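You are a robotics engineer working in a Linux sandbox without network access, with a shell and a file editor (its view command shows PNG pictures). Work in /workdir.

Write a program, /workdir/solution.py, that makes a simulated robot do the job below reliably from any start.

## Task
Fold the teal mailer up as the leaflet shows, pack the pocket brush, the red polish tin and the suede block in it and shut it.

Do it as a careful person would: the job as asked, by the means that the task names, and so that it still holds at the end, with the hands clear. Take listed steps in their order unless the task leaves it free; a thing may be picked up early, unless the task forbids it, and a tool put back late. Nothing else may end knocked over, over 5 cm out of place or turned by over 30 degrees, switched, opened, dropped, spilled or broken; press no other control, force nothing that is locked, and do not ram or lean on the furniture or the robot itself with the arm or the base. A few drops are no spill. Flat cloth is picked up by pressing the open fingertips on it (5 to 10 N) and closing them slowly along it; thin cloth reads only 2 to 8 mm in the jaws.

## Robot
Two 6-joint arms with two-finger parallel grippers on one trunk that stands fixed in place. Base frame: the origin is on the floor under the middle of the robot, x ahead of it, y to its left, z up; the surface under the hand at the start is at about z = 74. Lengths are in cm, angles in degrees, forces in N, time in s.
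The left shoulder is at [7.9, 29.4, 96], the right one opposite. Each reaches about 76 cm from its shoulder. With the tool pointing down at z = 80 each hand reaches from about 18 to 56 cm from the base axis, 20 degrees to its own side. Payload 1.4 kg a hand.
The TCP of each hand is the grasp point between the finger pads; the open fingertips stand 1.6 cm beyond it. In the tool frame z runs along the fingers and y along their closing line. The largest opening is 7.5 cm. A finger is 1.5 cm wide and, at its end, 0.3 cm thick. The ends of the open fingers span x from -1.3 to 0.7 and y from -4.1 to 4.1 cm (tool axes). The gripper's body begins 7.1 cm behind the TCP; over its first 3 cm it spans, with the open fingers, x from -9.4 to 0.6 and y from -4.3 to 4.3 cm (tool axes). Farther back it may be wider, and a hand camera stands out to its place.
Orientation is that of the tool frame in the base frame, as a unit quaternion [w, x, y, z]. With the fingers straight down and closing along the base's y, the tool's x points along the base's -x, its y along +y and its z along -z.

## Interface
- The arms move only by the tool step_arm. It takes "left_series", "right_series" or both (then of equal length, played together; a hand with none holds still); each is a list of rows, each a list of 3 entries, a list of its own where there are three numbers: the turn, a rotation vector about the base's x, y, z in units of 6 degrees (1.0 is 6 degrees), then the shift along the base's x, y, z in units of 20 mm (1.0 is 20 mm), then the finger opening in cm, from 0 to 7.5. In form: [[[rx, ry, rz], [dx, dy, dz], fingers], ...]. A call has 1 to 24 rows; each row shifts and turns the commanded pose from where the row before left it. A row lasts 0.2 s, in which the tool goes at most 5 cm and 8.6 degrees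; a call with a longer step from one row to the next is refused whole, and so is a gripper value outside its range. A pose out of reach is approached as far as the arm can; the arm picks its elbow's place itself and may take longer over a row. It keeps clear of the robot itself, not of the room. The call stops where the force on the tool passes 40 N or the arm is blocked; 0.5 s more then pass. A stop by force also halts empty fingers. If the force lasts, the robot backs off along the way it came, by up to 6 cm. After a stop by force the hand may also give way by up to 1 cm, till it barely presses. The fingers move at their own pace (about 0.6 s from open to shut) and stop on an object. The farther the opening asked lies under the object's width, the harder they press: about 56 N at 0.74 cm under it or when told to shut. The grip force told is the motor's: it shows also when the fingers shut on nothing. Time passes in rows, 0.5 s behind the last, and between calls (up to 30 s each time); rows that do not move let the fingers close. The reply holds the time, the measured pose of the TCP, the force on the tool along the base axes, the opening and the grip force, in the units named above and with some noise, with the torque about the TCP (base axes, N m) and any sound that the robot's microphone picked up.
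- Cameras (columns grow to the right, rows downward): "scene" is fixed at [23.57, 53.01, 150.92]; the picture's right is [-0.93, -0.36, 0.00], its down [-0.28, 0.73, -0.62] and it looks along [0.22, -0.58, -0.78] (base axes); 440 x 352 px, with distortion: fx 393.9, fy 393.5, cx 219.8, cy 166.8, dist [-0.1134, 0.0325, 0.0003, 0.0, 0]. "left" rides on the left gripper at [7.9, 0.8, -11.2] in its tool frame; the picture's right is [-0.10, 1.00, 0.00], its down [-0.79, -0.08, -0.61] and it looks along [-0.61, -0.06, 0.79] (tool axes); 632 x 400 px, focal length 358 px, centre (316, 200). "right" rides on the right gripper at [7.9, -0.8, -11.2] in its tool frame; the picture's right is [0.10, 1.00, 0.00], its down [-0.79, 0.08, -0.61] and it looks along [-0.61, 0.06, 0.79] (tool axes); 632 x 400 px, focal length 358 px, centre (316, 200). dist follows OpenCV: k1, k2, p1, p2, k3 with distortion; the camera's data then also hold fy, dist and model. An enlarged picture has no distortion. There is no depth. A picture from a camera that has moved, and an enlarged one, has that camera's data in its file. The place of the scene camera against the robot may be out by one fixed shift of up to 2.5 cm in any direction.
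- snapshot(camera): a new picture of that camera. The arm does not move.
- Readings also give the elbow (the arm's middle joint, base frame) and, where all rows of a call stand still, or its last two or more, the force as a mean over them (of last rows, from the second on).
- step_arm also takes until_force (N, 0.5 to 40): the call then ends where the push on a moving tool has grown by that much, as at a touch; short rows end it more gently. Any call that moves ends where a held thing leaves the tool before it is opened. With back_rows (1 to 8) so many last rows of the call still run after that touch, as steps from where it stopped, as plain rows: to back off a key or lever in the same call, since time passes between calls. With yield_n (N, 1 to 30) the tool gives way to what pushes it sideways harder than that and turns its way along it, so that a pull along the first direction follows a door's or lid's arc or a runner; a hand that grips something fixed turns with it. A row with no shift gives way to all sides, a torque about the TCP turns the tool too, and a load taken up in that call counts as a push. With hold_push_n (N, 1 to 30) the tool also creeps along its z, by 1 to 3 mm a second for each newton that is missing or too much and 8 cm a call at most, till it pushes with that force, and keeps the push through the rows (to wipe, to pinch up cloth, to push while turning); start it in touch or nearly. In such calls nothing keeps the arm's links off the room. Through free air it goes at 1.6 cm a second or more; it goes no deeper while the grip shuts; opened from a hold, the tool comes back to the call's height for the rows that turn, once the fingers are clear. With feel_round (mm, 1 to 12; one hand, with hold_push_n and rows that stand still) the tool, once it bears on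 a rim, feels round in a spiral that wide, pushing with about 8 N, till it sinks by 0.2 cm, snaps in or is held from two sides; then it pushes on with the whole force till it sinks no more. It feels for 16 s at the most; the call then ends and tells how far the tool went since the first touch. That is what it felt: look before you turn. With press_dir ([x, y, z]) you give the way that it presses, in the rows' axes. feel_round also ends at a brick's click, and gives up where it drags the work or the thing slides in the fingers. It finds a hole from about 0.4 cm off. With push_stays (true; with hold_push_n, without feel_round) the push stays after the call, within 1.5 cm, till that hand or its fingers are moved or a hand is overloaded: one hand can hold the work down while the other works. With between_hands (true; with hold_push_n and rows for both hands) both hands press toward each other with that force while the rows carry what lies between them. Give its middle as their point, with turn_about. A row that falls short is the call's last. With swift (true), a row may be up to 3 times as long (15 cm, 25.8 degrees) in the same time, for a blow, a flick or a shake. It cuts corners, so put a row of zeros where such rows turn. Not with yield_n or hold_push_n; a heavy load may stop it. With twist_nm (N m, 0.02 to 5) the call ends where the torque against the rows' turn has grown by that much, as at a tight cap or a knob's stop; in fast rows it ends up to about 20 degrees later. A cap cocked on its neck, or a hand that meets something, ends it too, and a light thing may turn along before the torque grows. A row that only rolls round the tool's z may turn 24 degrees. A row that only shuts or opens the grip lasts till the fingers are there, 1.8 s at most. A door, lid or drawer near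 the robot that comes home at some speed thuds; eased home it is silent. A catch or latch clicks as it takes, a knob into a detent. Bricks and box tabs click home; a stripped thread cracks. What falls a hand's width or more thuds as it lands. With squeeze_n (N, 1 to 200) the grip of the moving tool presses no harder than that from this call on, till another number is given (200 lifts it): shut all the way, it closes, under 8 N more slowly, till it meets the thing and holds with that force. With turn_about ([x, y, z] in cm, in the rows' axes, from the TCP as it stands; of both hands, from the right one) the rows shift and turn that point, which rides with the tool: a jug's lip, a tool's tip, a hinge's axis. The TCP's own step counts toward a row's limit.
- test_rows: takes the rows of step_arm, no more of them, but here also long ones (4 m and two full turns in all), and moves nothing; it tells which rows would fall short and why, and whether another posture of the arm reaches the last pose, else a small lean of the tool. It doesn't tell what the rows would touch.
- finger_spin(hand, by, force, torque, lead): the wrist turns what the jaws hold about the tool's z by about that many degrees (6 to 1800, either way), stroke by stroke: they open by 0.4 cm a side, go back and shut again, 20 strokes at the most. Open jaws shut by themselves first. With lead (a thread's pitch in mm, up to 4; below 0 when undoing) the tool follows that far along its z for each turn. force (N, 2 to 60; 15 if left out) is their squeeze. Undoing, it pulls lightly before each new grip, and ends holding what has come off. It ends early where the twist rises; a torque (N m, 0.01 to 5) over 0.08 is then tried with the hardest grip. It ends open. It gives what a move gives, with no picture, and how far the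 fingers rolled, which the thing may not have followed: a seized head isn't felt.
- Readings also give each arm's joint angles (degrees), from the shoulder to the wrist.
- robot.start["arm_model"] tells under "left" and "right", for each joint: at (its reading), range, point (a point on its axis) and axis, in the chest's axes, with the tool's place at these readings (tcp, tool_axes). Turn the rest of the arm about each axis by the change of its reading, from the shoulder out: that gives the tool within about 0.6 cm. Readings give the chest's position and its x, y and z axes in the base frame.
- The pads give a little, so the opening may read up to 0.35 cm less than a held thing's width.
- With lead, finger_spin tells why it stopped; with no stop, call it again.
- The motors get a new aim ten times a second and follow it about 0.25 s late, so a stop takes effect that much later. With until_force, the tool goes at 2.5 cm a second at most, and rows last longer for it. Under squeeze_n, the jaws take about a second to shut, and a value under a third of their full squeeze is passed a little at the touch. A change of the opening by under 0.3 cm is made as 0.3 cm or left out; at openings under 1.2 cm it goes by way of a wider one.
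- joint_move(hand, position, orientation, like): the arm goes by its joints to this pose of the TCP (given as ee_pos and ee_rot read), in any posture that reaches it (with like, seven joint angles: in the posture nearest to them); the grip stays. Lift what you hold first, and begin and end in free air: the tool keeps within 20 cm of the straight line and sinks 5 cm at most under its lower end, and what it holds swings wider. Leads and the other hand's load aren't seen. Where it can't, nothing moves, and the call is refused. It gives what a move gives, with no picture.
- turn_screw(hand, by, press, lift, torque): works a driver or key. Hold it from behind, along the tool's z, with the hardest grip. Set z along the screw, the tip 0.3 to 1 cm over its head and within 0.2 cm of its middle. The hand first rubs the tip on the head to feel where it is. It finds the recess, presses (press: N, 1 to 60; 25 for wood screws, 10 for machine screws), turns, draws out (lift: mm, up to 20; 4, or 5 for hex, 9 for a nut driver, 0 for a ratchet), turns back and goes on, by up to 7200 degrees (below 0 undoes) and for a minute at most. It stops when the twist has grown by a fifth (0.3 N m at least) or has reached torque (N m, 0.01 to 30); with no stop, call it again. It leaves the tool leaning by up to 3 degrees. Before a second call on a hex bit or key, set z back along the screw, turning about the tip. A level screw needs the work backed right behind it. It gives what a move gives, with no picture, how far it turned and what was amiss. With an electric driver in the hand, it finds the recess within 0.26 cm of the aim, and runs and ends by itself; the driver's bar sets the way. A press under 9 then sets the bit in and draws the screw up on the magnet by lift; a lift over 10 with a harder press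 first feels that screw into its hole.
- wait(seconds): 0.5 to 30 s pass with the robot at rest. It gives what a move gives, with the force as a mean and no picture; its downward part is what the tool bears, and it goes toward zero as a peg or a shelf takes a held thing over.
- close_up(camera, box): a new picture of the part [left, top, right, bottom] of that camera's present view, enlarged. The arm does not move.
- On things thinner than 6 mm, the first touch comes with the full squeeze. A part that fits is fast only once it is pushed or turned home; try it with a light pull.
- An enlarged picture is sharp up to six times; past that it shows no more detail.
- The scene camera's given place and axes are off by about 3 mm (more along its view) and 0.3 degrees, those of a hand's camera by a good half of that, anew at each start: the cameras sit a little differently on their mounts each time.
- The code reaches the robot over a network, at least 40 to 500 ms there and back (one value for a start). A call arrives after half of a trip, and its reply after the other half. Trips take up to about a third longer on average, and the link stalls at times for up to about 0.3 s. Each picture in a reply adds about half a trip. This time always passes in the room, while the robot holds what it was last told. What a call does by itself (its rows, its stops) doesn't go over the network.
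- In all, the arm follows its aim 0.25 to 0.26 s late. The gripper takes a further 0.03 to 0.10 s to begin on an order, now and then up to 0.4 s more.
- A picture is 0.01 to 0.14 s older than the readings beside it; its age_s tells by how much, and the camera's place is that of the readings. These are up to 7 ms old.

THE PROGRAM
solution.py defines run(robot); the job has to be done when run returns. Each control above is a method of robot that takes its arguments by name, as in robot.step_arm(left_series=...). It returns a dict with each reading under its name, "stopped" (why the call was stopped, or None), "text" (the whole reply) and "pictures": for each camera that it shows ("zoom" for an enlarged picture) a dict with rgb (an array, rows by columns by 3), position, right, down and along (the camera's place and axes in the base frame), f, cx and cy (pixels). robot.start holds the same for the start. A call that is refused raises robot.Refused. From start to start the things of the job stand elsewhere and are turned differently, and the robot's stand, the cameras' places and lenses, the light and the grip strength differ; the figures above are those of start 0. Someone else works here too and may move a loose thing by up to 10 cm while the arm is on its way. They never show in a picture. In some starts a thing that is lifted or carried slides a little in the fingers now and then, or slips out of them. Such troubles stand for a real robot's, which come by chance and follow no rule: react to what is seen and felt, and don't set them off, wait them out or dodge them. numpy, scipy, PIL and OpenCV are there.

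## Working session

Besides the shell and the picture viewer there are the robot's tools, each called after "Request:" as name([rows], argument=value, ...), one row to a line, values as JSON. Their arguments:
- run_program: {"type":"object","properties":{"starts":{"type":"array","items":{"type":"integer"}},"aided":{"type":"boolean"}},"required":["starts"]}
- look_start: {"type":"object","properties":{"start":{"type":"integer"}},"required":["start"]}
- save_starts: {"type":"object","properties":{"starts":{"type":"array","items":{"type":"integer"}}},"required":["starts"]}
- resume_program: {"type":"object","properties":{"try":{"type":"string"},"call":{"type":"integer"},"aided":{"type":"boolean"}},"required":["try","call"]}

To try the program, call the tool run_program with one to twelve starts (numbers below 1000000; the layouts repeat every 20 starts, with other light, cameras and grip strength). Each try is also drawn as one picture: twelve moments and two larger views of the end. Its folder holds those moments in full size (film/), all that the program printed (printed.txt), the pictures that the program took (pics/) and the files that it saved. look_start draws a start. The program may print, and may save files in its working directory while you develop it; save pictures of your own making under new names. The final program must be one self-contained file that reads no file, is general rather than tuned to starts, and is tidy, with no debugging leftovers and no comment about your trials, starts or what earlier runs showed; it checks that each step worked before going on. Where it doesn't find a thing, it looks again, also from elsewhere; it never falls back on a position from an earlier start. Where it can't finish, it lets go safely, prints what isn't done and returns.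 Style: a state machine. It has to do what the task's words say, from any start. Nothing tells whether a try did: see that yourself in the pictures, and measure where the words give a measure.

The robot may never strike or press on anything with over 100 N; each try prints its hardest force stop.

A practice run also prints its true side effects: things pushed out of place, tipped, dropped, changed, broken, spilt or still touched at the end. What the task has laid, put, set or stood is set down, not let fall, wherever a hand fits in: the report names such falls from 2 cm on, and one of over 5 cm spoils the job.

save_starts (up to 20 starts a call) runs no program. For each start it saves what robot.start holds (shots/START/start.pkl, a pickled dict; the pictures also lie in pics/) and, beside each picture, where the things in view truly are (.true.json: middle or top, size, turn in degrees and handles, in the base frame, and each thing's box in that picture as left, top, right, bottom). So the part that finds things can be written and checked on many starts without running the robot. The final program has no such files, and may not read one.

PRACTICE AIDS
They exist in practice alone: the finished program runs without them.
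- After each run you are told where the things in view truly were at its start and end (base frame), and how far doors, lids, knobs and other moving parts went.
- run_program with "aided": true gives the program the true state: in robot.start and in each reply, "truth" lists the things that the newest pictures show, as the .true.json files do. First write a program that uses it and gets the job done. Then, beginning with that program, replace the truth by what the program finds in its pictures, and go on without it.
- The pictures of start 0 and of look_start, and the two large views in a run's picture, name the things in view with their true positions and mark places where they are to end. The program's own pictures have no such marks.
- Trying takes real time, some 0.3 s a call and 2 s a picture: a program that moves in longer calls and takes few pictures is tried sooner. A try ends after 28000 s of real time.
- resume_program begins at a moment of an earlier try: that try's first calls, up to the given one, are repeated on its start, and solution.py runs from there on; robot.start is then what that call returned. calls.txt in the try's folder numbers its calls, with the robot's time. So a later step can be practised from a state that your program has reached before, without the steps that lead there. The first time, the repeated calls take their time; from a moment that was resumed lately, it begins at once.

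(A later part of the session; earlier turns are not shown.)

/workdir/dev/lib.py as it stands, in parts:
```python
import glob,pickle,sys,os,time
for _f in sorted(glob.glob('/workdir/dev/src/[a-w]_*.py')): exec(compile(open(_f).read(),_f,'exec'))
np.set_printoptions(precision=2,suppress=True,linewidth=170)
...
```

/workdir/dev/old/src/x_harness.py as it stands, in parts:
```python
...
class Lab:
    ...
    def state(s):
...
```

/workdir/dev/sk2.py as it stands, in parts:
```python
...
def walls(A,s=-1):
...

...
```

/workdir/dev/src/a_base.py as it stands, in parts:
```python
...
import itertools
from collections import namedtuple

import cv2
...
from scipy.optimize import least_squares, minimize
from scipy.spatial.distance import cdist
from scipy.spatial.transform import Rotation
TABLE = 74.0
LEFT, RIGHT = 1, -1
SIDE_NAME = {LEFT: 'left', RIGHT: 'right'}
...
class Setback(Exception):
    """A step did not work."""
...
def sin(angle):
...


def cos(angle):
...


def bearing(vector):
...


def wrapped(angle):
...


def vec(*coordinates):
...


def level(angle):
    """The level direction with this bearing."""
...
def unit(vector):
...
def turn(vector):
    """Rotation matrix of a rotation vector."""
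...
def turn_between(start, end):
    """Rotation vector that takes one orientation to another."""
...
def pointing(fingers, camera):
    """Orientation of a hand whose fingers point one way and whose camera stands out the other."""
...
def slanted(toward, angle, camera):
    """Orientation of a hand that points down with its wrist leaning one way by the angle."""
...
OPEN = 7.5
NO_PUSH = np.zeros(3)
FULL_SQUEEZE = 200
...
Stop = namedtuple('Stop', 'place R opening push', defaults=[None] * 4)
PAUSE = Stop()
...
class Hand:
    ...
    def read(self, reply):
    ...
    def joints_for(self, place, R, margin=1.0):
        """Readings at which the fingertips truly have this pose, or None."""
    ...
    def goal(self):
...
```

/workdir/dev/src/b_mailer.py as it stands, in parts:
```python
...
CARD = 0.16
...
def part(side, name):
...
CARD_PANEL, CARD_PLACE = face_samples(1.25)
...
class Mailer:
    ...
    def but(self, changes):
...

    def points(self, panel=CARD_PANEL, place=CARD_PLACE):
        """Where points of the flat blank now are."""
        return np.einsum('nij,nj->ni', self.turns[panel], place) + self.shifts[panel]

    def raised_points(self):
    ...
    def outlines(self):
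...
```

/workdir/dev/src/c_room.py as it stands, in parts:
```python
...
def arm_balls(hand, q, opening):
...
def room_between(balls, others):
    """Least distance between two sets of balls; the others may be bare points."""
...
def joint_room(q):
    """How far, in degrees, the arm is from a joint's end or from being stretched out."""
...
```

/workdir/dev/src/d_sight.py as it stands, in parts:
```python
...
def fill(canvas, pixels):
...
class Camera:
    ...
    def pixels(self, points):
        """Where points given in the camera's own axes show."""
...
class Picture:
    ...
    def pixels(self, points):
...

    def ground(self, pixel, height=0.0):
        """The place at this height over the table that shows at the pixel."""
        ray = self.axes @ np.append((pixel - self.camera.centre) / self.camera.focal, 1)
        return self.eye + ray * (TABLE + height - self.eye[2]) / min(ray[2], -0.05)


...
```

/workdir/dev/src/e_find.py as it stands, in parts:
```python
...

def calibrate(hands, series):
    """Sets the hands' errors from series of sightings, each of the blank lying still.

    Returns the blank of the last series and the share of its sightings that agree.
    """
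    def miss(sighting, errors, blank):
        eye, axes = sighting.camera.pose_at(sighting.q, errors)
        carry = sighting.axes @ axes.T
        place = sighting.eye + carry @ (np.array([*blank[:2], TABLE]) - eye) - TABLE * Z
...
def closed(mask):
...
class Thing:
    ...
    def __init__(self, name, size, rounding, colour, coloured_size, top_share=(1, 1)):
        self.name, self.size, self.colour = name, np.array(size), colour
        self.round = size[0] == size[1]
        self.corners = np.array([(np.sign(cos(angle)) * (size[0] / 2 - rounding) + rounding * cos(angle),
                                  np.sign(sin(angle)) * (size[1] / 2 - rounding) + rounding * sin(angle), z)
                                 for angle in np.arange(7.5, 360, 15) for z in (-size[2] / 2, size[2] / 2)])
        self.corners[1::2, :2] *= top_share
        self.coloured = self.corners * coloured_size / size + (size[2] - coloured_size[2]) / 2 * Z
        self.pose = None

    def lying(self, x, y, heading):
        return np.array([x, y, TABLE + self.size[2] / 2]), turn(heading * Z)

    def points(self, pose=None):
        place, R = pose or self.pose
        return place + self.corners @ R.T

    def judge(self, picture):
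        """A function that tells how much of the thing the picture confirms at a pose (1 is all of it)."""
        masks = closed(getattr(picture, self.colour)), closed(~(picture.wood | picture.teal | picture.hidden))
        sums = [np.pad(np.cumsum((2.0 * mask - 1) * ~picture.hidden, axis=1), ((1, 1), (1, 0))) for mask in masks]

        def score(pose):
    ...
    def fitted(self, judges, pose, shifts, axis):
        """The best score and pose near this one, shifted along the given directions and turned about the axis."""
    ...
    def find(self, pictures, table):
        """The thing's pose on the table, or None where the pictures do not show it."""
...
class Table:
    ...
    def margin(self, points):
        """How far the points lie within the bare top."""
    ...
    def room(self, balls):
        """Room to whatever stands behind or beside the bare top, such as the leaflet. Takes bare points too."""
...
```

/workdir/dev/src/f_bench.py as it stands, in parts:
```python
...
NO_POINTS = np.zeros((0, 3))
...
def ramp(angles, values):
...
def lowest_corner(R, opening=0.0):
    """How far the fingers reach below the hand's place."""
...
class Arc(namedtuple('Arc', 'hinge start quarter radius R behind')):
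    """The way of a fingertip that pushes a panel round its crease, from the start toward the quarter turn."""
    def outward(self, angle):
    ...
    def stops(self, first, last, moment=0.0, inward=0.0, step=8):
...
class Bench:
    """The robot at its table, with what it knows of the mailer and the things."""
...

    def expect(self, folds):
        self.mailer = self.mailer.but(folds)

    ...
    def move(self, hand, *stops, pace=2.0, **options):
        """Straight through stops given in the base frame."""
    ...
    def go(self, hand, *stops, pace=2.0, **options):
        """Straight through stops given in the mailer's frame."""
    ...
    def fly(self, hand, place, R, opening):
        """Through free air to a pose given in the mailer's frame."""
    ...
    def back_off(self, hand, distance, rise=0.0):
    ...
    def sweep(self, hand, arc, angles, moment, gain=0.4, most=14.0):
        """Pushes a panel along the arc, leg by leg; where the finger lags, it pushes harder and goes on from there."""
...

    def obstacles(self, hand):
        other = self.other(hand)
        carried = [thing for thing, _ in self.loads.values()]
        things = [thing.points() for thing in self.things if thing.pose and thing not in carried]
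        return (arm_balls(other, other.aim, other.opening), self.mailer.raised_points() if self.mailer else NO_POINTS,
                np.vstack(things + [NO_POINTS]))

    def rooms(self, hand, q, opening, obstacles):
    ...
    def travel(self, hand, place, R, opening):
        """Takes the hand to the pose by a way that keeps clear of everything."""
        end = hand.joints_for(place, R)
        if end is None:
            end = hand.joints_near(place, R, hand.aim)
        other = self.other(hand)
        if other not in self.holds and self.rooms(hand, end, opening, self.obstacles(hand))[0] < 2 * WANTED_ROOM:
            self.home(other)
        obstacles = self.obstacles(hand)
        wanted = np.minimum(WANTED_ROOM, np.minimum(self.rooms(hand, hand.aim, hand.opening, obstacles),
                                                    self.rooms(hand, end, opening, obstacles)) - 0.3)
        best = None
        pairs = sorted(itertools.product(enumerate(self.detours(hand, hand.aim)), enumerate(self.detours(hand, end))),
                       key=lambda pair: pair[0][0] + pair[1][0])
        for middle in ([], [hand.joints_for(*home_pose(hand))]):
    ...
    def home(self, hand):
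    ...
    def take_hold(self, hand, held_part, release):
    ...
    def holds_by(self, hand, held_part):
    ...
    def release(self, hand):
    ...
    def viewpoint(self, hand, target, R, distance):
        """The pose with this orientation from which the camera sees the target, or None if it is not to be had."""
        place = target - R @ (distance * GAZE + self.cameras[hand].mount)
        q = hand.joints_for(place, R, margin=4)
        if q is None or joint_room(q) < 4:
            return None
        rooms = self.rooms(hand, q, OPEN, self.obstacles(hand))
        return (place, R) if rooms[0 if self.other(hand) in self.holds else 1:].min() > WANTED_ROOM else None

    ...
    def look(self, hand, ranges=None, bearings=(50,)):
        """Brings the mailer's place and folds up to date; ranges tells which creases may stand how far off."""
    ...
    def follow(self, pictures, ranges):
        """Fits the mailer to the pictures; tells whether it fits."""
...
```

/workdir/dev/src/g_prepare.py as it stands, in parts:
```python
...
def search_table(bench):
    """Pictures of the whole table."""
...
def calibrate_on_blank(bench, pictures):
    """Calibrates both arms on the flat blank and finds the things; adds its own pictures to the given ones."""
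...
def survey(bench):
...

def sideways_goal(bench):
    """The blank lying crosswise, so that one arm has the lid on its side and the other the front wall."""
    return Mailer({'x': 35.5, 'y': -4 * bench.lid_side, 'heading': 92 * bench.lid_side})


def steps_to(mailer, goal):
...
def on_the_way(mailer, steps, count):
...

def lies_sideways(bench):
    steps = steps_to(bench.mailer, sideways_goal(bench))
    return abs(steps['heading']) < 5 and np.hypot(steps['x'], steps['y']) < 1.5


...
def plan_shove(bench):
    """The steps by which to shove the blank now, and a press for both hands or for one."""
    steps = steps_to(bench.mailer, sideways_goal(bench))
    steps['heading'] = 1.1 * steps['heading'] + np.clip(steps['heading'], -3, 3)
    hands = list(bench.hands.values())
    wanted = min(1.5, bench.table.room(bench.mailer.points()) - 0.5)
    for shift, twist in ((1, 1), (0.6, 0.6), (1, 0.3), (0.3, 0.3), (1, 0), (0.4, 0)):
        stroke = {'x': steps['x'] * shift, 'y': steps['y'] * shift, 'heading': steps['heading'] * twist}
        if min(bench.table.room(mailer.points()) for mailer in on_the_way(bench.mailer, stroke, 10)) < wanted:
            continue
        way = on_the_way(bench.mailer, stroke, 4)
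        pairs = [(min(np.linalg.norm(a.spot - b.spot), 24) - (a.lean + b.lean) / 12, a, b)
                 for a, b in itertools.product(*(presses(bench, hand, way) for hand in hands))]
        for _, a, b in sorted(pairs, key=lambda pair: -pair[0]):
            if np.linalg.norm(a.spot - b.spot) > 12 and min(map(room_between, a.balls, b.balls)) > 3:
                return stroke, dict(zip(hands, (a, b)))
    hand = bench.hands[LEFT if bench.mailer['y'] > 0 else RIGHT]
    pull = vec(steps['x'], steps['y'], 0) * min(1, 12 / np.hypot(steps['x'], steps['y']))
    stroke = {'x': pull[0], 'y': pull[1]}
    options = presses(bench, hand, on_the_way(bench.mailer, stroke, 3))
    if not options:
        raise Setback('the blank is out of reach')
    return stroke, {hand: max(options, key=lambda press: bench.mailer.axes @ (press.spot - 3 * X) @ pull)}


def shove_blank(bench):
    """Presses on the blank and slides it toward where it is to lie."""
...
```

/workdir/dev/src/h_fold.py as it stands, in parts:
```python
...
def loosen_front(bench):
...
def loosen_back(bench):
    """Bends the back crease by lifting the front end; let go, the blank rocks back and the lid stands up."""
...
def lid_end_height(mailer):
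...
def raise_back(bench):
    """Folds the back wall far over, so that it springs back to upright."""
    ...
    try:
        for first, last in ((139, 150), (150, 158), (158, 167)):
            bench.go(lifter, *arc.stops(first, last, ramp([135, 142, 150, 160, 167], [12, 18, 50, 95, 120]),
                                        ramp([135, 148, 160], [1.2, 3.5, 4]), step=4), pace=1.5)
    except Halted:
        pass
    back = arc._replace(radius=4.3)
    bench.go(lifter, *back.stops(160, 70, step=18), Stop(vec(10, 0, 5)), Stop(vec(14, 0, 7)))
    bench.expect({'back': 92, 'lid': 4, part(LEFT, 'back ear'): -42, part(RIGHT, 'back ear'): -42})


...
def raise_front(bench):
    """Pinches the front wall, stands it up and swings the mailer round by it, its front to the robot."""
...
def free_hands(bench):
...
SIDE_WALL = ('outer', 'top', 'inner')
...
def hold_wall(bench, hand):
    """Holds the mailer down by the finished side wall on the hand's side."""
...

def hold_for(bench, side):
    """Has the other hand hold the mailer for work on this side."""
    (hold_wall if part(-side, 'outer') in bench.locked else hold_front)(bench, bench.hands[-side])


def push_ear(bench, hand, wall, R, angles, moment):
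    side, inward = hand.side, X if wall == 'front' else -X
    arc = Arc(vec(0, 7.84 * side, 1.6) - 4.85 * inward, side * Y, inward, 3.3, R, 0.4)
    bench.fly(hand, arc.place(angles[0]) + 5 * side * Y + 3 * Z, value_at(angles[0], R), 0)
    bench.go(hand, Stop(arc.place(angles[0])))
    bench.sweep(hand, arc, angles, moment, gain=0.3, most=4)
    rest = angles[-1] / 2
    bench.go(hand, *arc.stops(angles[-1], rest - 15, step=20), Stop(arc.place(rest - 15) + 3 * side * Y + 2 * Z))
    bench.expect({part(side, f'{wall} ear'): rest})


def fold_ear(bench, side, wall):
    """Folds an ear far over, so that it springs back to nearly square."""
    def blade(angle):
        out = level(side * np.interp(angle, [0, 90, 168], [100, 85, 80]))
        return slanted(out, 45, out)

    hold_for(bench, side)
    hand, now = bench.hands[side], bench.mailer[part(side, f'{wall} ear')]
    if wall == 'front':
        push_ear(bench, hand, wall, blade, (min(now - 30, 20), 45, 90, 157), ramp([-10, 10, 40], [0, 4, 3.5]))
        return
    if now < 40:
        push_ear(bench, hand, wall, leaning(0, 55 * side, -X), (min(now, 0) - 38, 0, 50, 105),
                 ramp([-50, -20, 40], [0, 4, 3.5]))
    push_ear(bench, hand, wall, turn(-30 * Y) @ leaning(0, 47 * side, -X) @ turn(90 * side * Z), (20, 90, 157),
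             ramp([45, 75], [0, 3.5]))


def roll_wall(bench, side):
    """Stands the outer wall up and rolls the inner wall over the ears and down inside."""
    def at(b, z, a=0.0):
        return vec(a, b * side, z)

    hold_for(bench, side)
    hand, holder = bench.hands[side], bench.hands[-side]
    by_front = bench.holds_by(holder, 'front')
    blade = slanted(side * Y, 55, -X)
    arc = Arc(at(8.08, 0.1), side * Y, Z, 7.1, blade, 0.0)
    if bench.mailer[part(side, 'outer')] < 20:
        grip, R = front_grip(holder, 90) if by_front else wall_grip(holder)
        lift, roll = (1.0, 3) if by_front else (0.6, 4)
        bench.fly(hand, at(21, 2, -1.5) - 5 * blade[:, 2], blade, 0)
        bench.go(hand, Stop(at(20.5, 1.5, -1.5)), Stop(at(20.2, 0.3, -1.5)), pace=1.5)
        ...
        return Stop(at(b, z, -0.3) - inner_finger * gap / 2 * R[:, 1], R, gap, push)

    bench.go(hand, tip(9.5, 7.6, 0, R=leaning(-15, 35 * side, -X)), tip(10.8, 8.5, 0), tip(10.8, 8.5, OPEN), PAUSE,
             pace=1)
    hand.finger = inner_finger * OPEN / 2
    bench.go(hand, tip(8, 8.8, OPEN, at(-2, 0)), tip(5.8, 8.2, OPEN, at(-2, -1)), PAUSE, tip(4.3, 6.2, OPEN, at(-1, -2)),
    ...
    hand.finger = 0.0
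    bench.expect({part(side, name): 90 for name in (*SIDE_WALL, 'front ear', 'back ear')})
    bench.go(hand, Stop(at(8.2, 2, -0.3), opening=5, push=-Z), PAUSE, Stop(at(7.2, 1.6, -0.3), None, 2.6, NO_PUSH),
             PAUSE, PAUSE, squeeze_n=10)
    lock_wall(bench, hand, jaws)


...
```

```bash
cd /workdir; cat > dev/src/i_pack.py <<'EOF'


# ---------------------------------------------------------------- handling the things

GRIP_HEIGHT, GRIP_SQUEEZE = 0.85, 20
PACKING_LEAN = 38  # takes the fingers over the front wall and keeps the gripper off the upright lid
WORK_AREAS = ((0, 58, 28), (37, 55, 35))  # from x, to x, half width
# Room that a grasp must have and should have to card, things, stand, table and what stands behind it.
LEAST_ROOMS, GOOD_ROOMS = np.array([-0.7, 0.7, 1.0, 0.4, -3.0]), np.array([1.5, 1.8, 2.5, 0.4, 2.0])

# held is the pose that the thing will have in the hand's frame.
Grasp = namedtuple('Grasp', 'cost hand place R lean width opening held')


def way_out(R):
    return unit(Z - R[:, 2])


def awkwardness(bench, hand, place, R, opening, obstacles):
    """How hard it is for the hand to come down to this pose; infinite where it cannot."""
    angles = [hand.joints_for(place + distance * way_out(R), R) for distance in (0, 3, 8)]
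    if any(q is None or joint_room(q) < 1 for q in angles):
        return np.inf
    rooms = np.min([bench.rooms(hand, q, opening, obstacles)[1:] for q in angles], axis=0)
    lack = np.maximum(0, GOOD_ROOMS - rooms) * [1, 2, 1, 1, 0.5]
    return lack @ lack + max(0, 1 - min(map(joint_room, angles)) / 15) if (rooms > LEAST_ROOMS).all() else np.inf


def grasps(bench, thing, pose, leans, skews=(0,), rolls=(0,), lengthwise=False):
    """The ways to grip the thing at this pose, the best first."""
    sides = range(0, 360, 20) if thing.round else range(0, 360, 90 if lengthwise and thing.size[0] < 6.5 else 180)
    found, obstacles = [], bench.surroundings(thing)
    place = pose[0] + (GRIP_HEIGHT - thing.size[2] / 2) * Z
    for hand, side, skew, lean, roll in itertools.product(bench.hands.values(), sides, (0,) if thing.round else skews,
                                                          leans, rolls):
        out, width = pose[1] @ level(side), thing.size[0 if side % 180 else 1]
        square = slanted(out, lean, out)
        R = turn(skew * Z) @ turn(roll * out) @ square
        for spare in (2.8, 1.6):
            opening = min(OPEN, width + spare + abs(skew) / 30)
            grip = place + max(0, lowest_corner(R, opening) + 0.25 - GRIP_HEIGHT) * Z
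            cost = (awkwardness(bench, hand, grip, R, opening, obstacles) + abs(skew) / 15 + abs(roll) / 6
                    + abs(lean - leans[0]) / 25 + 1.5 / (opening - width))
            if cost < np.inf:
                held = square.T @ (pose[0] - grip), square.T @ pose[1]
                found.append(Grasp(cost, hand, grip, R, lean, width, opening, held))
    return sorted(found, key=lambda grasp: grasp.cost)


def packing_grasp(bench, thing, pose):
    options = grasps(bench, thing, pose, (PACKING_LEAN, PACKING_LEAN - 3, PACKING_LEAN + 3), (0, -12, 12))
    return options[0] if options and options[0].cost < (12 if in_box(bench, pose) else 4) else None


def in_box(bench, pose):
    return (abs(bench.mailer.own(pose[0])[:2]) < [4.9, 7.9]).all() and bench.mailer['front'] > 45


def locate(bench, thing):
    """Looks for the thing where it was, then round about there, then all over the table; returns a close picture."""
    def view(distance):
        hands = sorted(bench.hands.values(), key=lambda hand: -hand.side * thing.pose[0][1])
        views = (bench.views(hand, thing.pose[0], distance, (10, 50, 90), (10, 25, 35)) for hand in hands)
        return list(itertools.islice(itertools.chain.from_iterable(views), 1))

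    for _ in range(3):
        pictures = view(27) if thing.pose else []
        pose = thing.find(pictures, bench.table)
        if pose and np.linalg.norm(pose[0] - thing.pose[0]) < 5:
            thing.pose = pose
            return pictures
        pose = pose or thing.pose and thing.find(view(42), bench.table)
        thing.pose = pose or thing.find(search_table(bench), bench.table)
        if not thing.pose:
            break
    raise Setback(f'the {thing.name} is not in sight')


def pick_up(bench, thing, grasp, pictures):
    """Grips the thing, which the pictures show, and lifts it a little."""
    hand, out = grasp.hand, way_out(grasp.R)
    hand.finger = 0.0
    bench.travel(hand, grasp.place + 8 * out, grasp.R, grasp.opening)
    judges = [thing.judge(picture, bench.mailer) for picture in [bench.picture(hand)] + pictures]
    score, seen = thing.fitted(judges[:1], thing.pose, (X, Y), Z)
    if score < -0.1 or score > 0.3 and np.linalg.norm(seen[0] - thing.pose[0]) > 1.5:
        raise Setback(f'the {thing.name} has been moved')
    place = grasp.place + thing.fitted(judges, thing.pose, (X, Y), Z)[1][0] - thing.pose[0]
    bench.move(hand, Stop(place + 3 * out))
    bench.move(hand, Stop(place), pace=1)
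    bench.move(hand, Stop(opening=0), *[PAUSE] * 5, squeeze_n=GRIP_SQUEEZE)
    bench.loads[hand] = thing, grasp.held
    if hand.gap < 1.2:
        raise Setback(f'the fingers missed the {thing.name}')
    bench.move(hand, Stop(place + Z), Stop(place + 4.5 * out), pace=1.2)


def resting(thing, held, R, spot):
    """The hand's place at which the thing in it rests on the spot."""
    points = thing.points(held) @ R.T
    return spot - [*points[:, :2].mean(axis=0), points[:, 2].min()]


def let_go(bench, hand, spare=1.6):
    """Opens the fingers by so much and draws them up from the thing."""
    (thing, held), (place, R) = bench.loads.pop(hand), hand.pose
    x, y, _ = place + R @ held[0]
    thing.pose = thing.lying(x, y, bearing(R @ held[1] @ X))
    bench.move(hand, Stop(opening=min(OPEN, hand.gap + spare), push=NO_PUSH), PAUSE, PAUSE, squeeze_n=FULL_SQUEEZE)
    bench.move(hand, Stop(hand.goal[0] + 2 * Z), pace=1)


def blank_way(bench):
    """Points of the table that the mailer covers or has yet to be shoved across."""
    if bench.mailer['back'] > 45:
        return bench.mailer.points()
    way = on_the_way(bench.mailer, steps_to(bench.mailer, sideways_goal(bench)), 10)
    return np.vstack([mailer.points()[::2] for mailer in way])


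def in_work_area(points):
    return any(((points[:, 0] > near) & (points[:, 0] < far) & (abs(points[:, 1]) < half)).any()
               for near, far, half in WORK_AREAS)


def in_the_way(bench, thing):
    if lies_sideways(bench):
        return in_work_area(thing.points())
    return cdist(thing.points(), blank_way(bench)).min() < 3.5


def parking(bench, thing, grasp):
    """The hand's pose for setting the thing down out of the way and handy for packing, or None."""
    obstacles, taken, options = bench.surroundings(thing), cKDTree(blank_way(bench)), []
    for x, y, angle in itertools.product(range(24, 64, 3), range(-49, 50, 3), range(90, 271, 30)):
        R = slanted(level(angle), grasp.lean, level(angle))
        place = resting(thing, grasp.held, R, vec(x, y, TABLE))
        pose = place + R @ grasp.held[0], R @ grasp.held[1]
        near = np.linalg.norm(pose[0] - thing.pose[0]) + abs(angle - 180) / 6
        options.append((near + 100 * in_work_area((thing.points(pose) - pose[0]) * 1.3 + pose[0]), place, R, pose))
    for _, place, R, pose in sorted(options, key=lambda option: option[0]):
        points = thing.points(pose)
        if (bench.table.margin(points) > 3 and bench.table.room(points) > 5 and taken.query(points)[0].min() > 5
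                and room_between(np.pad(points, ((0, 0), (0, 1))), obstacles[2]) > 4
                and awkwardness(bench, grasp.hand, place, R, grasp.opening, obstacles) < 1
                and packing_grasp(bench, thing, pose)):
            return place, R
    return None


def set_down(bench, hand, place, R):
    bench.travel(hand, place + 4.5 * way_out(R), R, 0)
    bench.move(hand, Stop(place + Z), Stop(place - 0.1 * Z), pace=1)
    let_go(bench, hand)
    bench.move(hand, Stop(place + 8 * way_out(R)))


def drag(bench, thing, goal):
    """Slides the thing toward the goal, with the fingertips pressing on its top."""
    step = (goal - thing.pose[0]) * [1, 1, 0]
    step *= min(1, 12 / np.linalg.norm(step))
    top, obstacles = thing.pose[0] + (thing.size[2] / 2 + 0.3) * Z + 0.6 * unit(step), bench.surroundings(thing)
    options = [(hand, slanted(level(angle), lean, level(angle))) for hand in bench.hands.values()
               for angle in range(0, 360, 20) for lean in (20, 38, 49)]
    costs = [sum(awkwardness(bench, hand, place, R, 0, obstacles) for place in (top, top + step)) for hand, R in options]
    if min(costs) == np.inf:
        raise Setback(f'the {thing.name} is out of reach')
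    hand, R = options[np.argmin(costs)]
    hand.finger = 0.0
    bench.travel(hand, top + 8 * way_out(R), R, 0)
    bench.move(hand, Stop(top + Z))
    bench.move(hand, Stop(top, push=-6 * Z), Stop(top + step, push=2 * unit(step) - 6 * Z), Stop(push=NO_PUSH),
               Stop(top + step + 8 * way_out(R)), pace=1)
    thing.pose = thing.pose[0] + step, thing.pose[1]


def put_aside(bench, thing, pictures):
    """Moves the thing to where it is out of the way and can be gripped for packing."""
    options = grasps(bench, thing, thing.pose, (20, 5, 32, 40, 46), (0, -20, 20), (0, -10, 10), lengthwise=True)
    for hand in dict.fromkeys(grasp.hand for grasp in options):
        grasp = next(grasp for grasp in options if grasp.hand is hand)
        spot = parking(bench, thing, grasp)
        if spot:
            pick_up(bench, thing, grasp, pictures)
            set_down(bench, hand, *spot)
            return
    if in_box(bench, thing.pose):
        drag(bench, thing, bench.mailer.at(vec(0.5, 0.6 * bench.mailer.own(thing.pose[0])[1], 0)))
    else:
        drag(bench, thing, vec(40, 38 if thing.pose[0][1] > 0 else -38, TABLE))


# ---------------------------------------------------------------- packing

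# Where the things lie in the box, side by side, so that wings and tuck flap find room along the walls.
SLOTS = {'red polish tin': (0.8, -0.2), 'pocket brush': (0.3, 4.7), 'suede block': (0.4, -4.8)}
FINGER_ROOM, WIDEST = 0.7, 6.8


def inspect_box(bench):
    """Looks into the box from both sides and notes which things lie well in it; returns the pictures."""
    pictures = []
    for hand in bench.hands.values():
        bench.home(bench.other(hand))
        pictures += itertools.islice(bench.views(hand, bench.mailer.at(2 * Z), 31, (70, 40), (0, 10, 20)), 1)
    if not (pictures and bench.follow(pictures, {})):
        bench.look(bench.hands[LEFT])
        raise Setback('the box has been moved')
    bench.packed = []
    for thing in bench.things:
        if not thing.pose or np.linalg.norm(thing.pose[0] - bench.mailer.place) > 20:
            continue
        judges = [thing.judge(picture, bench.mailer, bench.mailer.at(Z)) for picture in pictures]
        guesses = [thing.lying(*bench.mailer.at(vec(a, b, 0))[:2], bench.mailer['heading'] + angle, CARD)
                   for a in (-2, 0.4, 2.8) for b in np.arange(-6, 6.1, 1.2) for angle in range(0, 180, 30)]
        guess = max([thing.pose] + guesses, key=lambda pose: sum(judge(pose) for judge in judges))
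        score, pose = thing.fitted(judges, guess, (X, Y), Z)
        if score > 0.3 * len(judges):
            thing.pose, points = pose, bench.mailer.own(thing.points(pose))
            if abs(points[:, 1]).max() < 6.7 and -4.5 < points[:, 0].min() and points[:, 0].max() < 5.3:
                bench.packed.append(thing)
    return pictures


def slot(bench, thing):
    """Where in the box the thing comes down and where it stays: beside the others if there is room, else on them."""
    (a, wanted), half = SLOTS[thing.name], thing.size[1] / 2
    spans = [bench.mailer.own(other.points())[:, 1] for other in bench.packed]
    free = [(b, min([2.0] + [max(span.min() - b, b - span.max()) - half for span in spans]))
            for b in np.arange(half - WIDEST, WIDEST - half + 0.01, 0.1)]
    free = [(b, room) for b, room in free if room > FINGER_ROOM]
    if not free:
        base = max(bench.packed, key=lambda other: other.size[1])
        on_top = vec(a, np.clip(bench.mailer.own(base.pose[0])[1], -3.5, 3.5), CARD + base.size[2])
        return on_top, on_top
    b = min(free, key=lambda entry: abs(entry[0] - wanted) - 1.5 * min(entry[1], 1.2))[0]
    return vec(a, b, CARD), vec(a, np.clip(b, half - 6.1, 6.1 - half), CARD)


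def pack(bench, thing, grasp, pictures):
    hand, watcher = grasp.hand, bench.other(grasp.hand)
    down, end = slot(bench, thing)
    upright = slanted(-X, grasp.lean, -X)
    roll = np.sign(down[1]) * np.interp(abs(down[1]) + thing.size[1] / 2, [4.8, WIDEST], [0, 15])
    R, over = turn(roll * X) @ upright, vec(-1.2, down[1], 6.6)
    came_from_box = in_box(bench, thing.pose)
    pick_up(bench, thing, grasp, pictures)
    if came_from_box:
        bench.move(hand, Stop(hand.goal[0] + 2.5 * Z))
    else:
        bench.fly(hand, resting(thing, grasp.held, upright, vec(-2, 17 * hand.side, 4.5)), upright, 0)
    bench.look(watcher, bearings=(90,))
    if not came_from_box:
        bench.go(hand, Stop(resting(thing, grasp.held, upright, vec(-2, 12 * hand.side, 6.8)), upright))
    bench.go(hand, Stop(resting(thing, grasp.held, R, over), R))

    views = [bench.picture(watcher), bench.picture(hand)]
    bench.follow(views[:1], {})
    place, axes = hand.pose
    carried = place + axes @ grasp.held[0], axes @ grasp.held[1]
    score, seen = thing.fitted([thing.judge(view, bench.mailer, carried[0]) for view in views], carried,
                               (axes[:, 0], axes[:, 2]), axes[:, 1])
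    held = (axes.T @ (seen[0] - place), axes.T @ seen[1]) if score > 0.5 else grasp.held
    bench.loads[hand] = thing, held
    if np.linalg.norm(held[0] - grasp.held[0]) > 1.3 or np.linalg.norm(turn_between(held[1], grasp.held[1])) > 22:
        raise Setback(f'the {thing.name} has slid in the fingers')

    def at(spot):
        return resting(thing, held, R, spot)

    bench.go(hand, Stop(at(vec(-0.2, down[1], 6.2))), Stop(at(vec(0, down[1], 4.2))), Stop(at(down + 0.5 * Z)),
             Stop(at(end + 0.3 * Z)), Stop(at(end - 0.1 * Z)), pace=0.8)
    let_go(bench, hand, spare=0.9)
    thing.pose = thing.pose[0] + end[2] * Z, thing.pose[1]
    bench.go(hand, Stop(at(end + vec(-0.3, 0, 6))), Stop(at(end + vec(-4, 0, 9))))


def put_down_load(bench, hand):
    """Sets down what the hand carries, clear of the box, or notes where it lost it."""
    thing, held = bench.loads[hand]
    place, R = hand.goal
    if hand.gap < 1.2:
        let_go(bench, hand)
        return
    if np.linalg.norm(place - bench.mailer.place) < 16:
        bench.move(hand, Stop(place + max(0, TABLE + 8.5 - place[2]) * Z))
    thing.pose = place + R @ held[0], R @ held[1]
    lean = np.degrees(np.arccos(-R[2, 2]))
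    spot = parking(bench, thing, Grasp(0, hand, place, R, lean, hand.gap, min(OPEN, hand.gap + 1.6), held))
    set_down(bench, hand, *(spot or (resting(thing, held, R, vec(*thing.pose[0][:2], TABLE)), R)))
EOF
cat > dev/src/j_close.py <<'EOF'


# ---------------------------------------------------------------- wings, tuck flap and lid

LID, WING_CREASE = 9.39, 7.25


def lid_axes(mailer):
    """A point of the lid's crease, the direction up the lid and the direction in which it shuts."""
    slope = mailer['back'] - 90 + mailer['lid']
    return (vec(4.85 + 5.19 * cos(mailer['back']), 0, CARD / 2 + 5.19 * sin(mailer['back'])),
            vec(-sin(slope), 0, cos(slope)), vec(-cos(slope), 0, -sin(slope)))


def pinch_wing(bench, hand):
    """Pushes the wing round with one finger, the other behind the lid, and pinches it flat; it stays pinched."""
    (crease, up, inward), out, gap = lid_axes(bench.mailer), hand.side * Y, 3.3
    R = pointing(-out * sin(52) - up * cos(52), up)
    arc = Arc(crease + 5.4 * up + WING_CREASE * out - gap / 2 * inward, out, inward, 2.8, R, 0.0)
    pinch, wing = crease + 5.4 * up + 4.7 * out, part(hand.side, 'wing')

    def slip_off(bench, hand):
        bench.go(hand, Stop(push=NO_PUSH), *(Stop(pinch + 0.4 * width * inward, opening=width)
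                                             for width in (1.3, 2.5, 3.7, 5, 6.2, 6.2)), squeeze_n=FULL_SQUEEZE)
        bench.go(hand, Stop(pinch + 2.5 * inward + 9 * out + 3 * Z))
        bench.expect({wing: 92})

    bench.fly(hand, arc.place(-35) + 6 * out + 2 * Z, R, gap)
    bench.go(hand, Stop(arc.place(-35)))
    hand.finger = np.sign(R[:, 1] @ inward) * gap / 2
    bench.go(hand, *arc.stops(-35, 90, ramp([-10, 15], [0, 5]), step=16), pace=1)
    bench.go(hand, Stop(arc.place(90) - 2.3 * out, push=1.25 * arc.outward(215)), pace=0.8)
    hand.finger = 0.0
    bench.take_hold(hand, 'wing', slip_off)
    bench.go(hand, *(Stop(pinch + (width / 2 - 0.3) * inward, None, width, NO_PUSH) for width in (2.6, 1.9, 1.2)),
             Stop(pinch, opening=0), PAUSE, PAUSE, PAUSE, squeeze_n=12)
    bench.expect({wing: 172})


def hold_lid(bench, hand):
    """Holds lid and box by the wing on the hand's side, pinched flat."""
    if bench.holds_by(hand, 'wing'):
        return
    other = bench.other(hand)
    hold_wall(bench, other)
    pinch_wing(bench, hand)
    bench.release(other)
    bench.go(hand, PAUSE, Stop(push=-6 * Z), PAUSE, squeeze_n=20)
    bench.look(other, {'lid': (-5, 25)})


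def fold_tuck(bench, hand):
    """Folds the tuck flap so far that it stays short of square: its spring then keeps the lid shut."""
    (crease, up, inward), out = lid_axes(bench.mailer), hand.side * Y
    arc = Arc(crease + LID * up + 2.5 * out, up, inward, 3.6, pointing(-out * sin(52) - Z * cos(52), -Z), 0.5)
    bench.fly(hand, arc.place(-27) + 7 * out + 2 * Z, arc.R, 0)
    bench.go(hand, Stop(arc.place(-27)))
    bench.sweep(hand, arc, (-20, -2, 16, 34, 52, 70, 88, 104, 120), ramp([-10, 15], [0, 12]), gain=0.7, most=18)
    bench.go(hand, *arc.stops(120, 40, step=20), Stop(arc.place(25) + 7 * out + 4 * Z))
    bench.expect({'tuck': 66})


def shut_lid(bench, hand):
    """Straddles lid and tuck flap, steers the flap in behind the front wall and presses the lid down."""
    reach, entry = 3.4, vec(-3.9, 0, 6.5)

    def straddle(on_lid, on_flap, push=NO_PUSH):
        fingers = np.cross(Y, unit(on_lid - on_flap))
        fingers *= -np.sign(fingers[2])
        return Stop((on_lid + on_flap) / 2, pointing(fingers * cos(20) - hand.side * Y * sin(20), hand.side * Y),
                    min(OPEN, np.linalg.norm(on_lid - on_flap)), push)

    def on_lid(angle, distance):
        crease, up, inward = lid_axes(bench.mailer.but({'lid': angle}))
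        return crease + distance * up - 0.25 * inward

    def steering(share):
        on_flap = start + (entry - start) * share
        way = on_flap - crease
        tuck = np.degrees(np.arccos(np.clip((way @ way - LID ** 2 - reach ** 2) / (2 * LID * reach), -1, 1)))
        slope = bearing([way[2], -way[0]]) - bearing([LID + reach * cos(tuck), reach * sin(tuck)])
        normal, rise = vec(cos(slope), 0, sin(slope)), np.clip(slope + tuck / 2 - 89, 10, 25)
        across = vec(cos(rise), 0, sin(rise))
        gap = (0.25 - way @ normal) / (across @ normal) + 1.2 * (1 - share) ** 2
        return straddle(on_flap + min(7, gap) * across, on_flap, -2 * share ** 0.5 * Z)

    def pressing(angle, push):
        return straddle(on_lid(angle, 6.5), on_lid(angle, 6.5) - vec(5 * cos(8), 0, -5 * sin(8)), push)

    crease, up, inward = lid_axes(bench.mailer)
    start = crease + LID * up + reach * (up * cos(bench.mailer['tuck']) + inward * sin(bench.mailer['tuck']))
    if bench.mailer['lid'] < 70:
        place, R, opening, _ = steering(0)
        bench.fly(hand, place + 5 * Z, R, opening)
        bench.go(hand, Stop(place + 0.5 * Z))
        bench.go(hand, *map(steering, np.linspace(0, 1, 9)), PAUSE, PAUSE, pace=0.7)
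        for angle in (66, 73):
            bench.go(hand, straddle(on_lid(angle, 6), entry, -2 * Z), PAUSE, pace=0.5)
        bench.go(hand, straddle(on_lid(73, 6), on_lid(73, 6) - 5 * vec(cos(5), 0, sin(5)), -2 * Z), PAUSE, PAUSE)
    else:
        bench.fly(hand, pressing(73, NO_PUSH).place + 5 * Z, *pressing(73, NO_PUSH)[1:3])
    bench.go(hand, pressing(73, -2 * Z))
    bench.go(hand, *(stop for angle in (80, 86, 91) for stop in (pressing(angle, -2 * Z), PAUSE)), pace=0.5)
    bench.go(hand, Stop(push=-7 * Z), PAUSE, Stop(push=NO_PUSH), Stop(vec(-3, 0, 12)), pace=0.7)
    bench.expect({'lid': 91, 'tuck': 88, part(LEFT, 'wing'): 90, part(RIGHT, 'wing'): 90})
EOF
cat > dev/src/k_job.py <<'EOF'


# ---------------------------------------------------------------- the state machine

class GiveUp(Exception):
    """A step has failed too often."""


def ears(side):
    return [part(side, 'back ear'), part(side, 'front ear')]


def side_wall(side):
    return [part(side, name) for name in SIDE_WALL]


class Job:
    """Each state checks its own step: while that is not done it works on it, else it names the next state."""

    STEPS = ('laying the blank ready', 'raising front and back wall', 'folding the ears', 'locking the side walls',
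             'packing the things', 'folding wings and tuck flap', 'shutting the lid')

    def __init__(self, robot):
        self.bench = Bench(robot)
        self.state, self.step, self.tries = self.find_mailer, 0, Counter()
        self.unsure = {}  # crease -> range that it may stand in, till it has been seen again
        self.upset = False

    def run(self):
        while self.state:
            try:
                if self.upset:
                    self.recover()
                self.state = self.state()
            except Setback as setback:
                print(f'Trying again: {setback}')
                self.upset = True

    def may_try(self, what, limit):
        self.tries[what] += 1
        return self.tries[what] <= limit

    def attempt(self, what, limit, unsure=None):
        if not self.may_try(what, limit):
            raise GiveUp(f'could not {what}')
        self.unsure.update(unsure or {})

    def check(self, hand, bearings=(50,)):
        """Sees what has come of the last moves."""
        self.bench.look(hand, self.unsure, bearings)
        self.unsure = {}

    def recover(self):
        """Lets go of everything and looks at the mailer anew."""
        bench = self.bench
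        self.attempt('recover', 25)
        self.clear_hands()
        if bench.table:
            try:
                self.check(bench.hands[LEFT if self.tries['recover'] % 2 else RIGHT], (30, 80))
            except Setback:
                find_again(bench, self.unsure)
        self.upset = False

    def clear_hands(self):
        bench = self.bench
        for hand in bench.hands.values():
            with suppress(Setback):
                if hand in bench.loads:
                    put_down_load(bench, hand)
            bench.loads.pop(hand, None)
            with suppress(Setback):
                if hand in bench.holds:
                    bench.release(hand)
                elif hand.pose[0][2] < TABLE + 20:
                    bench.move(hand, Stop(opening=max(hand.gap, 1.0), push=NO_PUSH), squeeze_n=FULL_SQUEEZE)
                    bench.back_off(hand, 6, rise=1.0)
        for hand in bench.hands.values():
            with suppress(Setback):
                bench.home(hand)

    # states

    def find_mailer(self):
        self.attempt('find the flat mailer', 3)
        survey(self.bench)
        return self.clear_way

    def clear_way(self):
        bench = self.bench
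        for thing in bench.things:
            if (not thing.pose or in_the_way(bench, thing)) and self.may_try(f'move the {thing.name} aside', 5):
                pictures = locate(bench, thing)
                if in_the_way(bench, thing):
                    put_aside(bench, thing, pictures)
                    locate(bench, thing)
                    self.check(bench.hands[LEFT if thing.pose[0][1] > 0 else RIGHT])
                return self.clear_way
        return self.loosen_creases if self.tries['calibrate'] else self.turn_blank

    def turn_blank(self):
        bench = self.bench
        if not lies_sideways(bench) and self.may_try('shove the blank', 10):
            shove_blank(bench)
            self.check(bench.hands[LEFT if bench.mailer['y'] > 0 else RIGHT])
            return self.turn_blank
        if self.may_try('calibrate', 3):
            calibrate_on_blank(bench, [])
        return self.clear_way

    def loosen_creases(self):
        bench, self.step = self.bench, 1
        mailer, front_hand = bench.mailer, bench.hands[-bench.lid_side]
        if lid_end_height(mailer) > 3:
            return self.raise_walls
        if not lies_sideways(bench, slack=2.5) and mailer['front'] < 15 and self.may_try('shove the blank', 14):
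            shove_blank(bench)
        elif mailer['front'] < 5:
            self.attempt('lift the front edge', 6, {'front': (0, 25)})
            loosen_front(bench)
        else:
            self.attempt('bend the back crease', 4, {'back': (0, 40), 'front': (0, 30)})
            loosen_back(bench)
        self.check(front_hand, (20, 80))
        return self.loosen_creases

    def raise_walls(self):
        bench = self.bench
        lid_hand, front_hand = bench.hands[bench.lid_side], bench.hands[-bench.lid_side]
        if bench.mailer['back'] < 84 and self.may_try('raise the back wall', 3) or bench.mailer['back'] < 70:
            self.attempt('fold the back wall', 5, {'back': (10, 120), 'lid': (-10, 60),
                                                    **{part(side, 'back ear'): (-60, 10) for side in (LEFT, RIGHT)}})
            raise_back(bench)
            self.check(lid_hand, (20, 80))
        elif bench.mailer['front'] < 4:
            self.attempt('lift the front edge', 8, {'front': (0, 25)})
            loosen_front(bench)
            self.check(front_hand, (20, 80))
        elif bench.mailer['front'] < 38 or abs(wrapped(bench.mailer['heading'])) > 40:
            self.attempt('raise the front wall', 4, {'front': (0, 95)})
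            raise_front(bench)
            self.check(lid_hand, (20, 80))
        else:
            return self.fold_ears
        return self.raise_walls

    def fold_ears(self):
        bench, self.step = self.bench, 2
        for side, wall in itertools.product((-bench.lid_side, bench.lid_side), ('back', 'front')):
            ear = part(side, f'{wall} ear')
            if ear not in bench.locked and bench.mailer[ear] < 72 and self.may_try(f'fold the {ear}', 4):
                hold_for(bench, side)
                self.unsure.update({ear: (-50, 110)})
                fold_ear(bench, side, wall)
                self.check(bench.hands[side], (70,))
                return self.fold_ears
        return self.lock_side_walls

    def lock_side_walls(self):
        bench, self.step = self.bench, 3
        for side in (bench.lid_side, -bench.lid_side):
            if part(side, 'outer') not in bench.locked:
                self.attempt(f'lock the {SIDE_NAME[side]} wall', 4)
                hold_for(bench, side)
                self.unsure.update({name: (0, 105) for name in side_wall(side)})
                roll_wall(bench, side)
                self.check(bench.hands[side], (20, 80))
                outer, top, inner = (bench.mailer[name] for name in side_wall(side))
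                if outer > 80 and outer + top + inner > 255:
                    fixed = side_wall(side) + ears(side) + ['front', 'back']
                    bench.locked.update(fixed)
                    bench.expect(dict.fromkeys(fixed, 89.5))
                else:
                    self.unsure.update({name: (0, 110) for name in ears(side)})
                    self.check(bench.hands[side], (20, 80))
                return self.fold_ears
        return self.pack_things

    def pack_things(self):
        bench, self.step = self.bench, 4
        free_hands(bench)
        pictures = inspect_box(bench)
        thing = next((thing for thing in bench.things if thing not in bench.packed), None)
        if not thing:
            return self.fold_flaps
        self.attempt(f'pack the {thing.name}', 8)
        if not (thing.pose and in_box(bench, thing.pose) and thing.shows_in(pictures, bench.mailer)):
            pictures = locate(bench, thing)
        grasp = packing_grasp(bench, thing, thing.pose)
        if grasp:
            pack(bench, thing, grasp, pictures)
        else:
            put_aside(bench, thing, pictures)
        return self.pack_things

    def fold_flaps(self):
        bench, self.step = self.bench, 5
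        holder, worker = bench.hands[RIGHT], bench.hands[LEFT]
        if bench.mailer[part(LEFT, 'wing')] < 78 and self.may_try('fold the left wing', 3):
            hold_lid(bench, holder)
            self.unsure.update({part(LEFT, 'wing'): (0, 120)})
            pinch_wing(bench, worker)
            bench.release(worker)
        elif bench.mailer[part(RIGHT, 'wing')] < 78 and self.may_try('fold the right wing', 3):
            hold_lid(bench, holder)
        elif bench.mailer['tuck'] < 48 and self.may_try('fold the tuck flap', 3):
            hold_lid(bench, holder)
            self.unsure.update({'tuck': (0, 100)})
            fold_tuck(bench, worker)
        elif bench.holds:
            self.unsure.update({part(RIGHT, 'wing'): (0, 120), 'lid': (-5, 30)})
            free_hands(bench)
        else:
            return self.shut
        self.check(worker, (25, 80))
        return self.fold_flaps

    def shut(self):
        bench, self.step = self.bench, 6
        if bench.mailer['lid'] > 86:
            self.clear_hands()
            return None
        self.attempt('shut the lid', 4, {'lid': (0, 95), 'tuck': (30, 120)})
        hand = bench.hands[LEFT if bench.mailer['y'] > -3 else RIGHT]
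        bench.home(bench.other(hand))
        shut_lid(bench, hand)
        self.check(hand, (15, 85))
        return self.shut


def run(robot):
    job = Job(robot)
    try:
        job.run()
        print('The mailer is folded, packed and shut.')
    except GiveUp as reason:
        job.clear_hands()
        print(f'Stopped: {reason}. Not done: {", ".join(Job.STEPS[job.step:])}.')
EOF
python3 - <<'EOF'
import re
def sub(f,a,b):
    s=open(f).read(); assert s.count(a)==1,(f,a,s.count(a)); open(f,'w').write(s.replace(a,b))
d='/workdir/dev/src/'
sub(d+'a_base.py','from collections import namedtuple\n','from collections import Counter, namedtuple\nfrom contextlib import suppress\n')
sub(d+'a_base.py','from scipy.spatial.distance','from scipy.spatial import cKDTree\nfrom scipy.spatial.distance')
sub(d+'b_mailer.py','''    def points(self, panel=CARD_PANEL''','''    def own(self, places):
        """Places in the base frame, in the mailer's frame."""
        return (places - self.place) @ self.axes

    def points(self, panel=CARD_PANEL''')
sub(d+'d_sight.py','''    def ground(self, pixel''','''    def screened(self, mailer, place):
        """Where the robot, or card that stands before this place, hides what lies there."""
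        canvas = np.uint8(self.hidden)
        for outline, R, shift in zip(mailer.outlines(), mailer.turns, mailer.shifts):
            if ((self.eye - shift) @ R[:, 2]) * ((place - shift) @ R[:, 2]) < 0:
                fill(canvas, self.pixels(outline))
        return canvas > 0

    def ground(self, pixel''')
sub(d+'e_find.py','''    def lying(self, x, y, heading):
        return np.array([x, y, TABLE + self.size[2] / 2]), turn(heading * Z)

    def points(self, pose=None):
        place, R = pose or self.pose
        return place + self.corners @ R.T

    def judge(self, picture):
        """A function that tells how much of the thing the picture confirms at a pose (1 is all of it)."""
        masks = closed(getattr(picture, self.colour)), closed(~(picture.wood | picture.teal | picture.hidden))
        sums = [np.pad(np.cumsum((2.0 * mask - 1) * ~picture.hidden, axis=1), ((1, 1), (1, 0))) for mask in masks]
''','''    def lying(self, x, y, heading, height=0.0):
        return np.array([x, y, TABLE + height + self.size[2] / 2]), turn(heading * Z)

    def points(self, pose=None):
        place, R = pose or self.pose
        return place + self.surface @ R.T

    def shows_in(self, pictures, mailer):
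        return np.mean([self.judge(picture, mailer)(self.pose) for picture in pictures]) > 0.3

    def judge(self, picture, mailer=None, place=None):
        """A function that tells how much of the thing the picture confirms at a pose (1 is all of it)."""
        hidden = picture.screened(mailer, self.pose[0] if place is None else place) if mailer else picture.hidden
        masks = closed(getattr(picture, self.colour)), closed(~(picture.wood | picture.teal | picture.hidden))
        sums = [np.pad(np.cumsum((2.0 * mask - 1) * ~hidden, axis=1), ((1, 1), (1, 0))) for mask in masks]
''')
sub(d+'e_find.py','''        self.pose = None
''','''        self.surface = np.vstack([self.corners, self.corners[::3] * [0.4, 1, 1]])
        self.pose = None
''')
sub(d+'f_bench.py','''    def obstacles(self, hand):
        other = self.other(hand)
        carried = [thing for thing, _ in self.loads.values()]
        things = [thing.points() for thing in self.things if thing.pose and thing not in carried]
        return (arm_balls(other, other.aim, other.opening), self.mailer.raised_points() if self.mailer else NO_POINTS,
                np.vstack(things + [NO_POINTS]))
''','''    def surroundings(self, *left_out):
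        """Like obstacles, but without the other arm and without the things named."""
        things = [thing.points() for thing in self.things if thing.pose and thing not in left_out]
        return NO_POINTS, self.mailer.raised_points() if self.mailer else NO_POINTS, np.vstack(things + [NO_POINTS])

    def obstacles(self, hand):
        other = self.other(hand)
        return (arm_balls(other, other.aim, other.opening),
                *self.surroundings(*(thing for thing, _ in self.loads.values()))[1:])
''')
sub(d+'f_bench.py','''    def expect(self, folds):''','''    def busy(self, hand):
        return hand in self.holds or hand in self.loads

    def expect(self, folds):''')
sub(d+'f_bench.py','if other not in self.holds and self.rooms','if not self.busy(other) and self.rooms')
sub(d+'f_bench.py','rooms[0 if self.other(hand) in self.holds else 1:]','rooms[0 if self.busy(self.other(hand)) else 1:]')
sub(d+'g_prepare.py','''def lies_sideways(bench):
    steps = steps_to(bench.mailer, sideways_goal(bench))
    return abs(steps['heading']) < 5 and np.hypot(steps['x'], steps['y']) < 1.5
''','''def lies_sideways(bench, slack=1.0):
    steps = steps_to(bench.mailer, sideways_goal(bench))
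    return abs(steps['heading']) < 5 * slack and np.hypot(steps['x'], steps['y']) < 1.5 * slack
''')
sub(d+'g_prepare.py','''def sideways_goal(bench):''','''def find_again(bench, ranges):
    """Finds the mailer, folded as it is, wherever it has got to."""
    pictures = search_table(bench)
    picture = max(pictures, key=lambda picture: (picture.teal & ~picture.hidden)[150:].sum())
    x, y, _ = picture.ground(np.median(np.argwhere(picture.teal), axis=0)[::-1]) if picture.teal.any() else X
    bench.expect({'x': x, 'y': y})
    if not bench.follow([picture], ranges):
        raise Setback('the mailer is not in sight')


def sideways_goal(bench):''')
sub(d+'h_fold.py','''    hold_for(bench, side)
    hand, now =''','''    hand, now =''')
sub(d+'h_fold.py','''    hold_for(bench, side)
    hand, holder =''','''    hand, holder =''')
EOF
python3 -c "exec(open('/workdir/dev/lib.py').read()); print('ok')"
```

```text
ok
```

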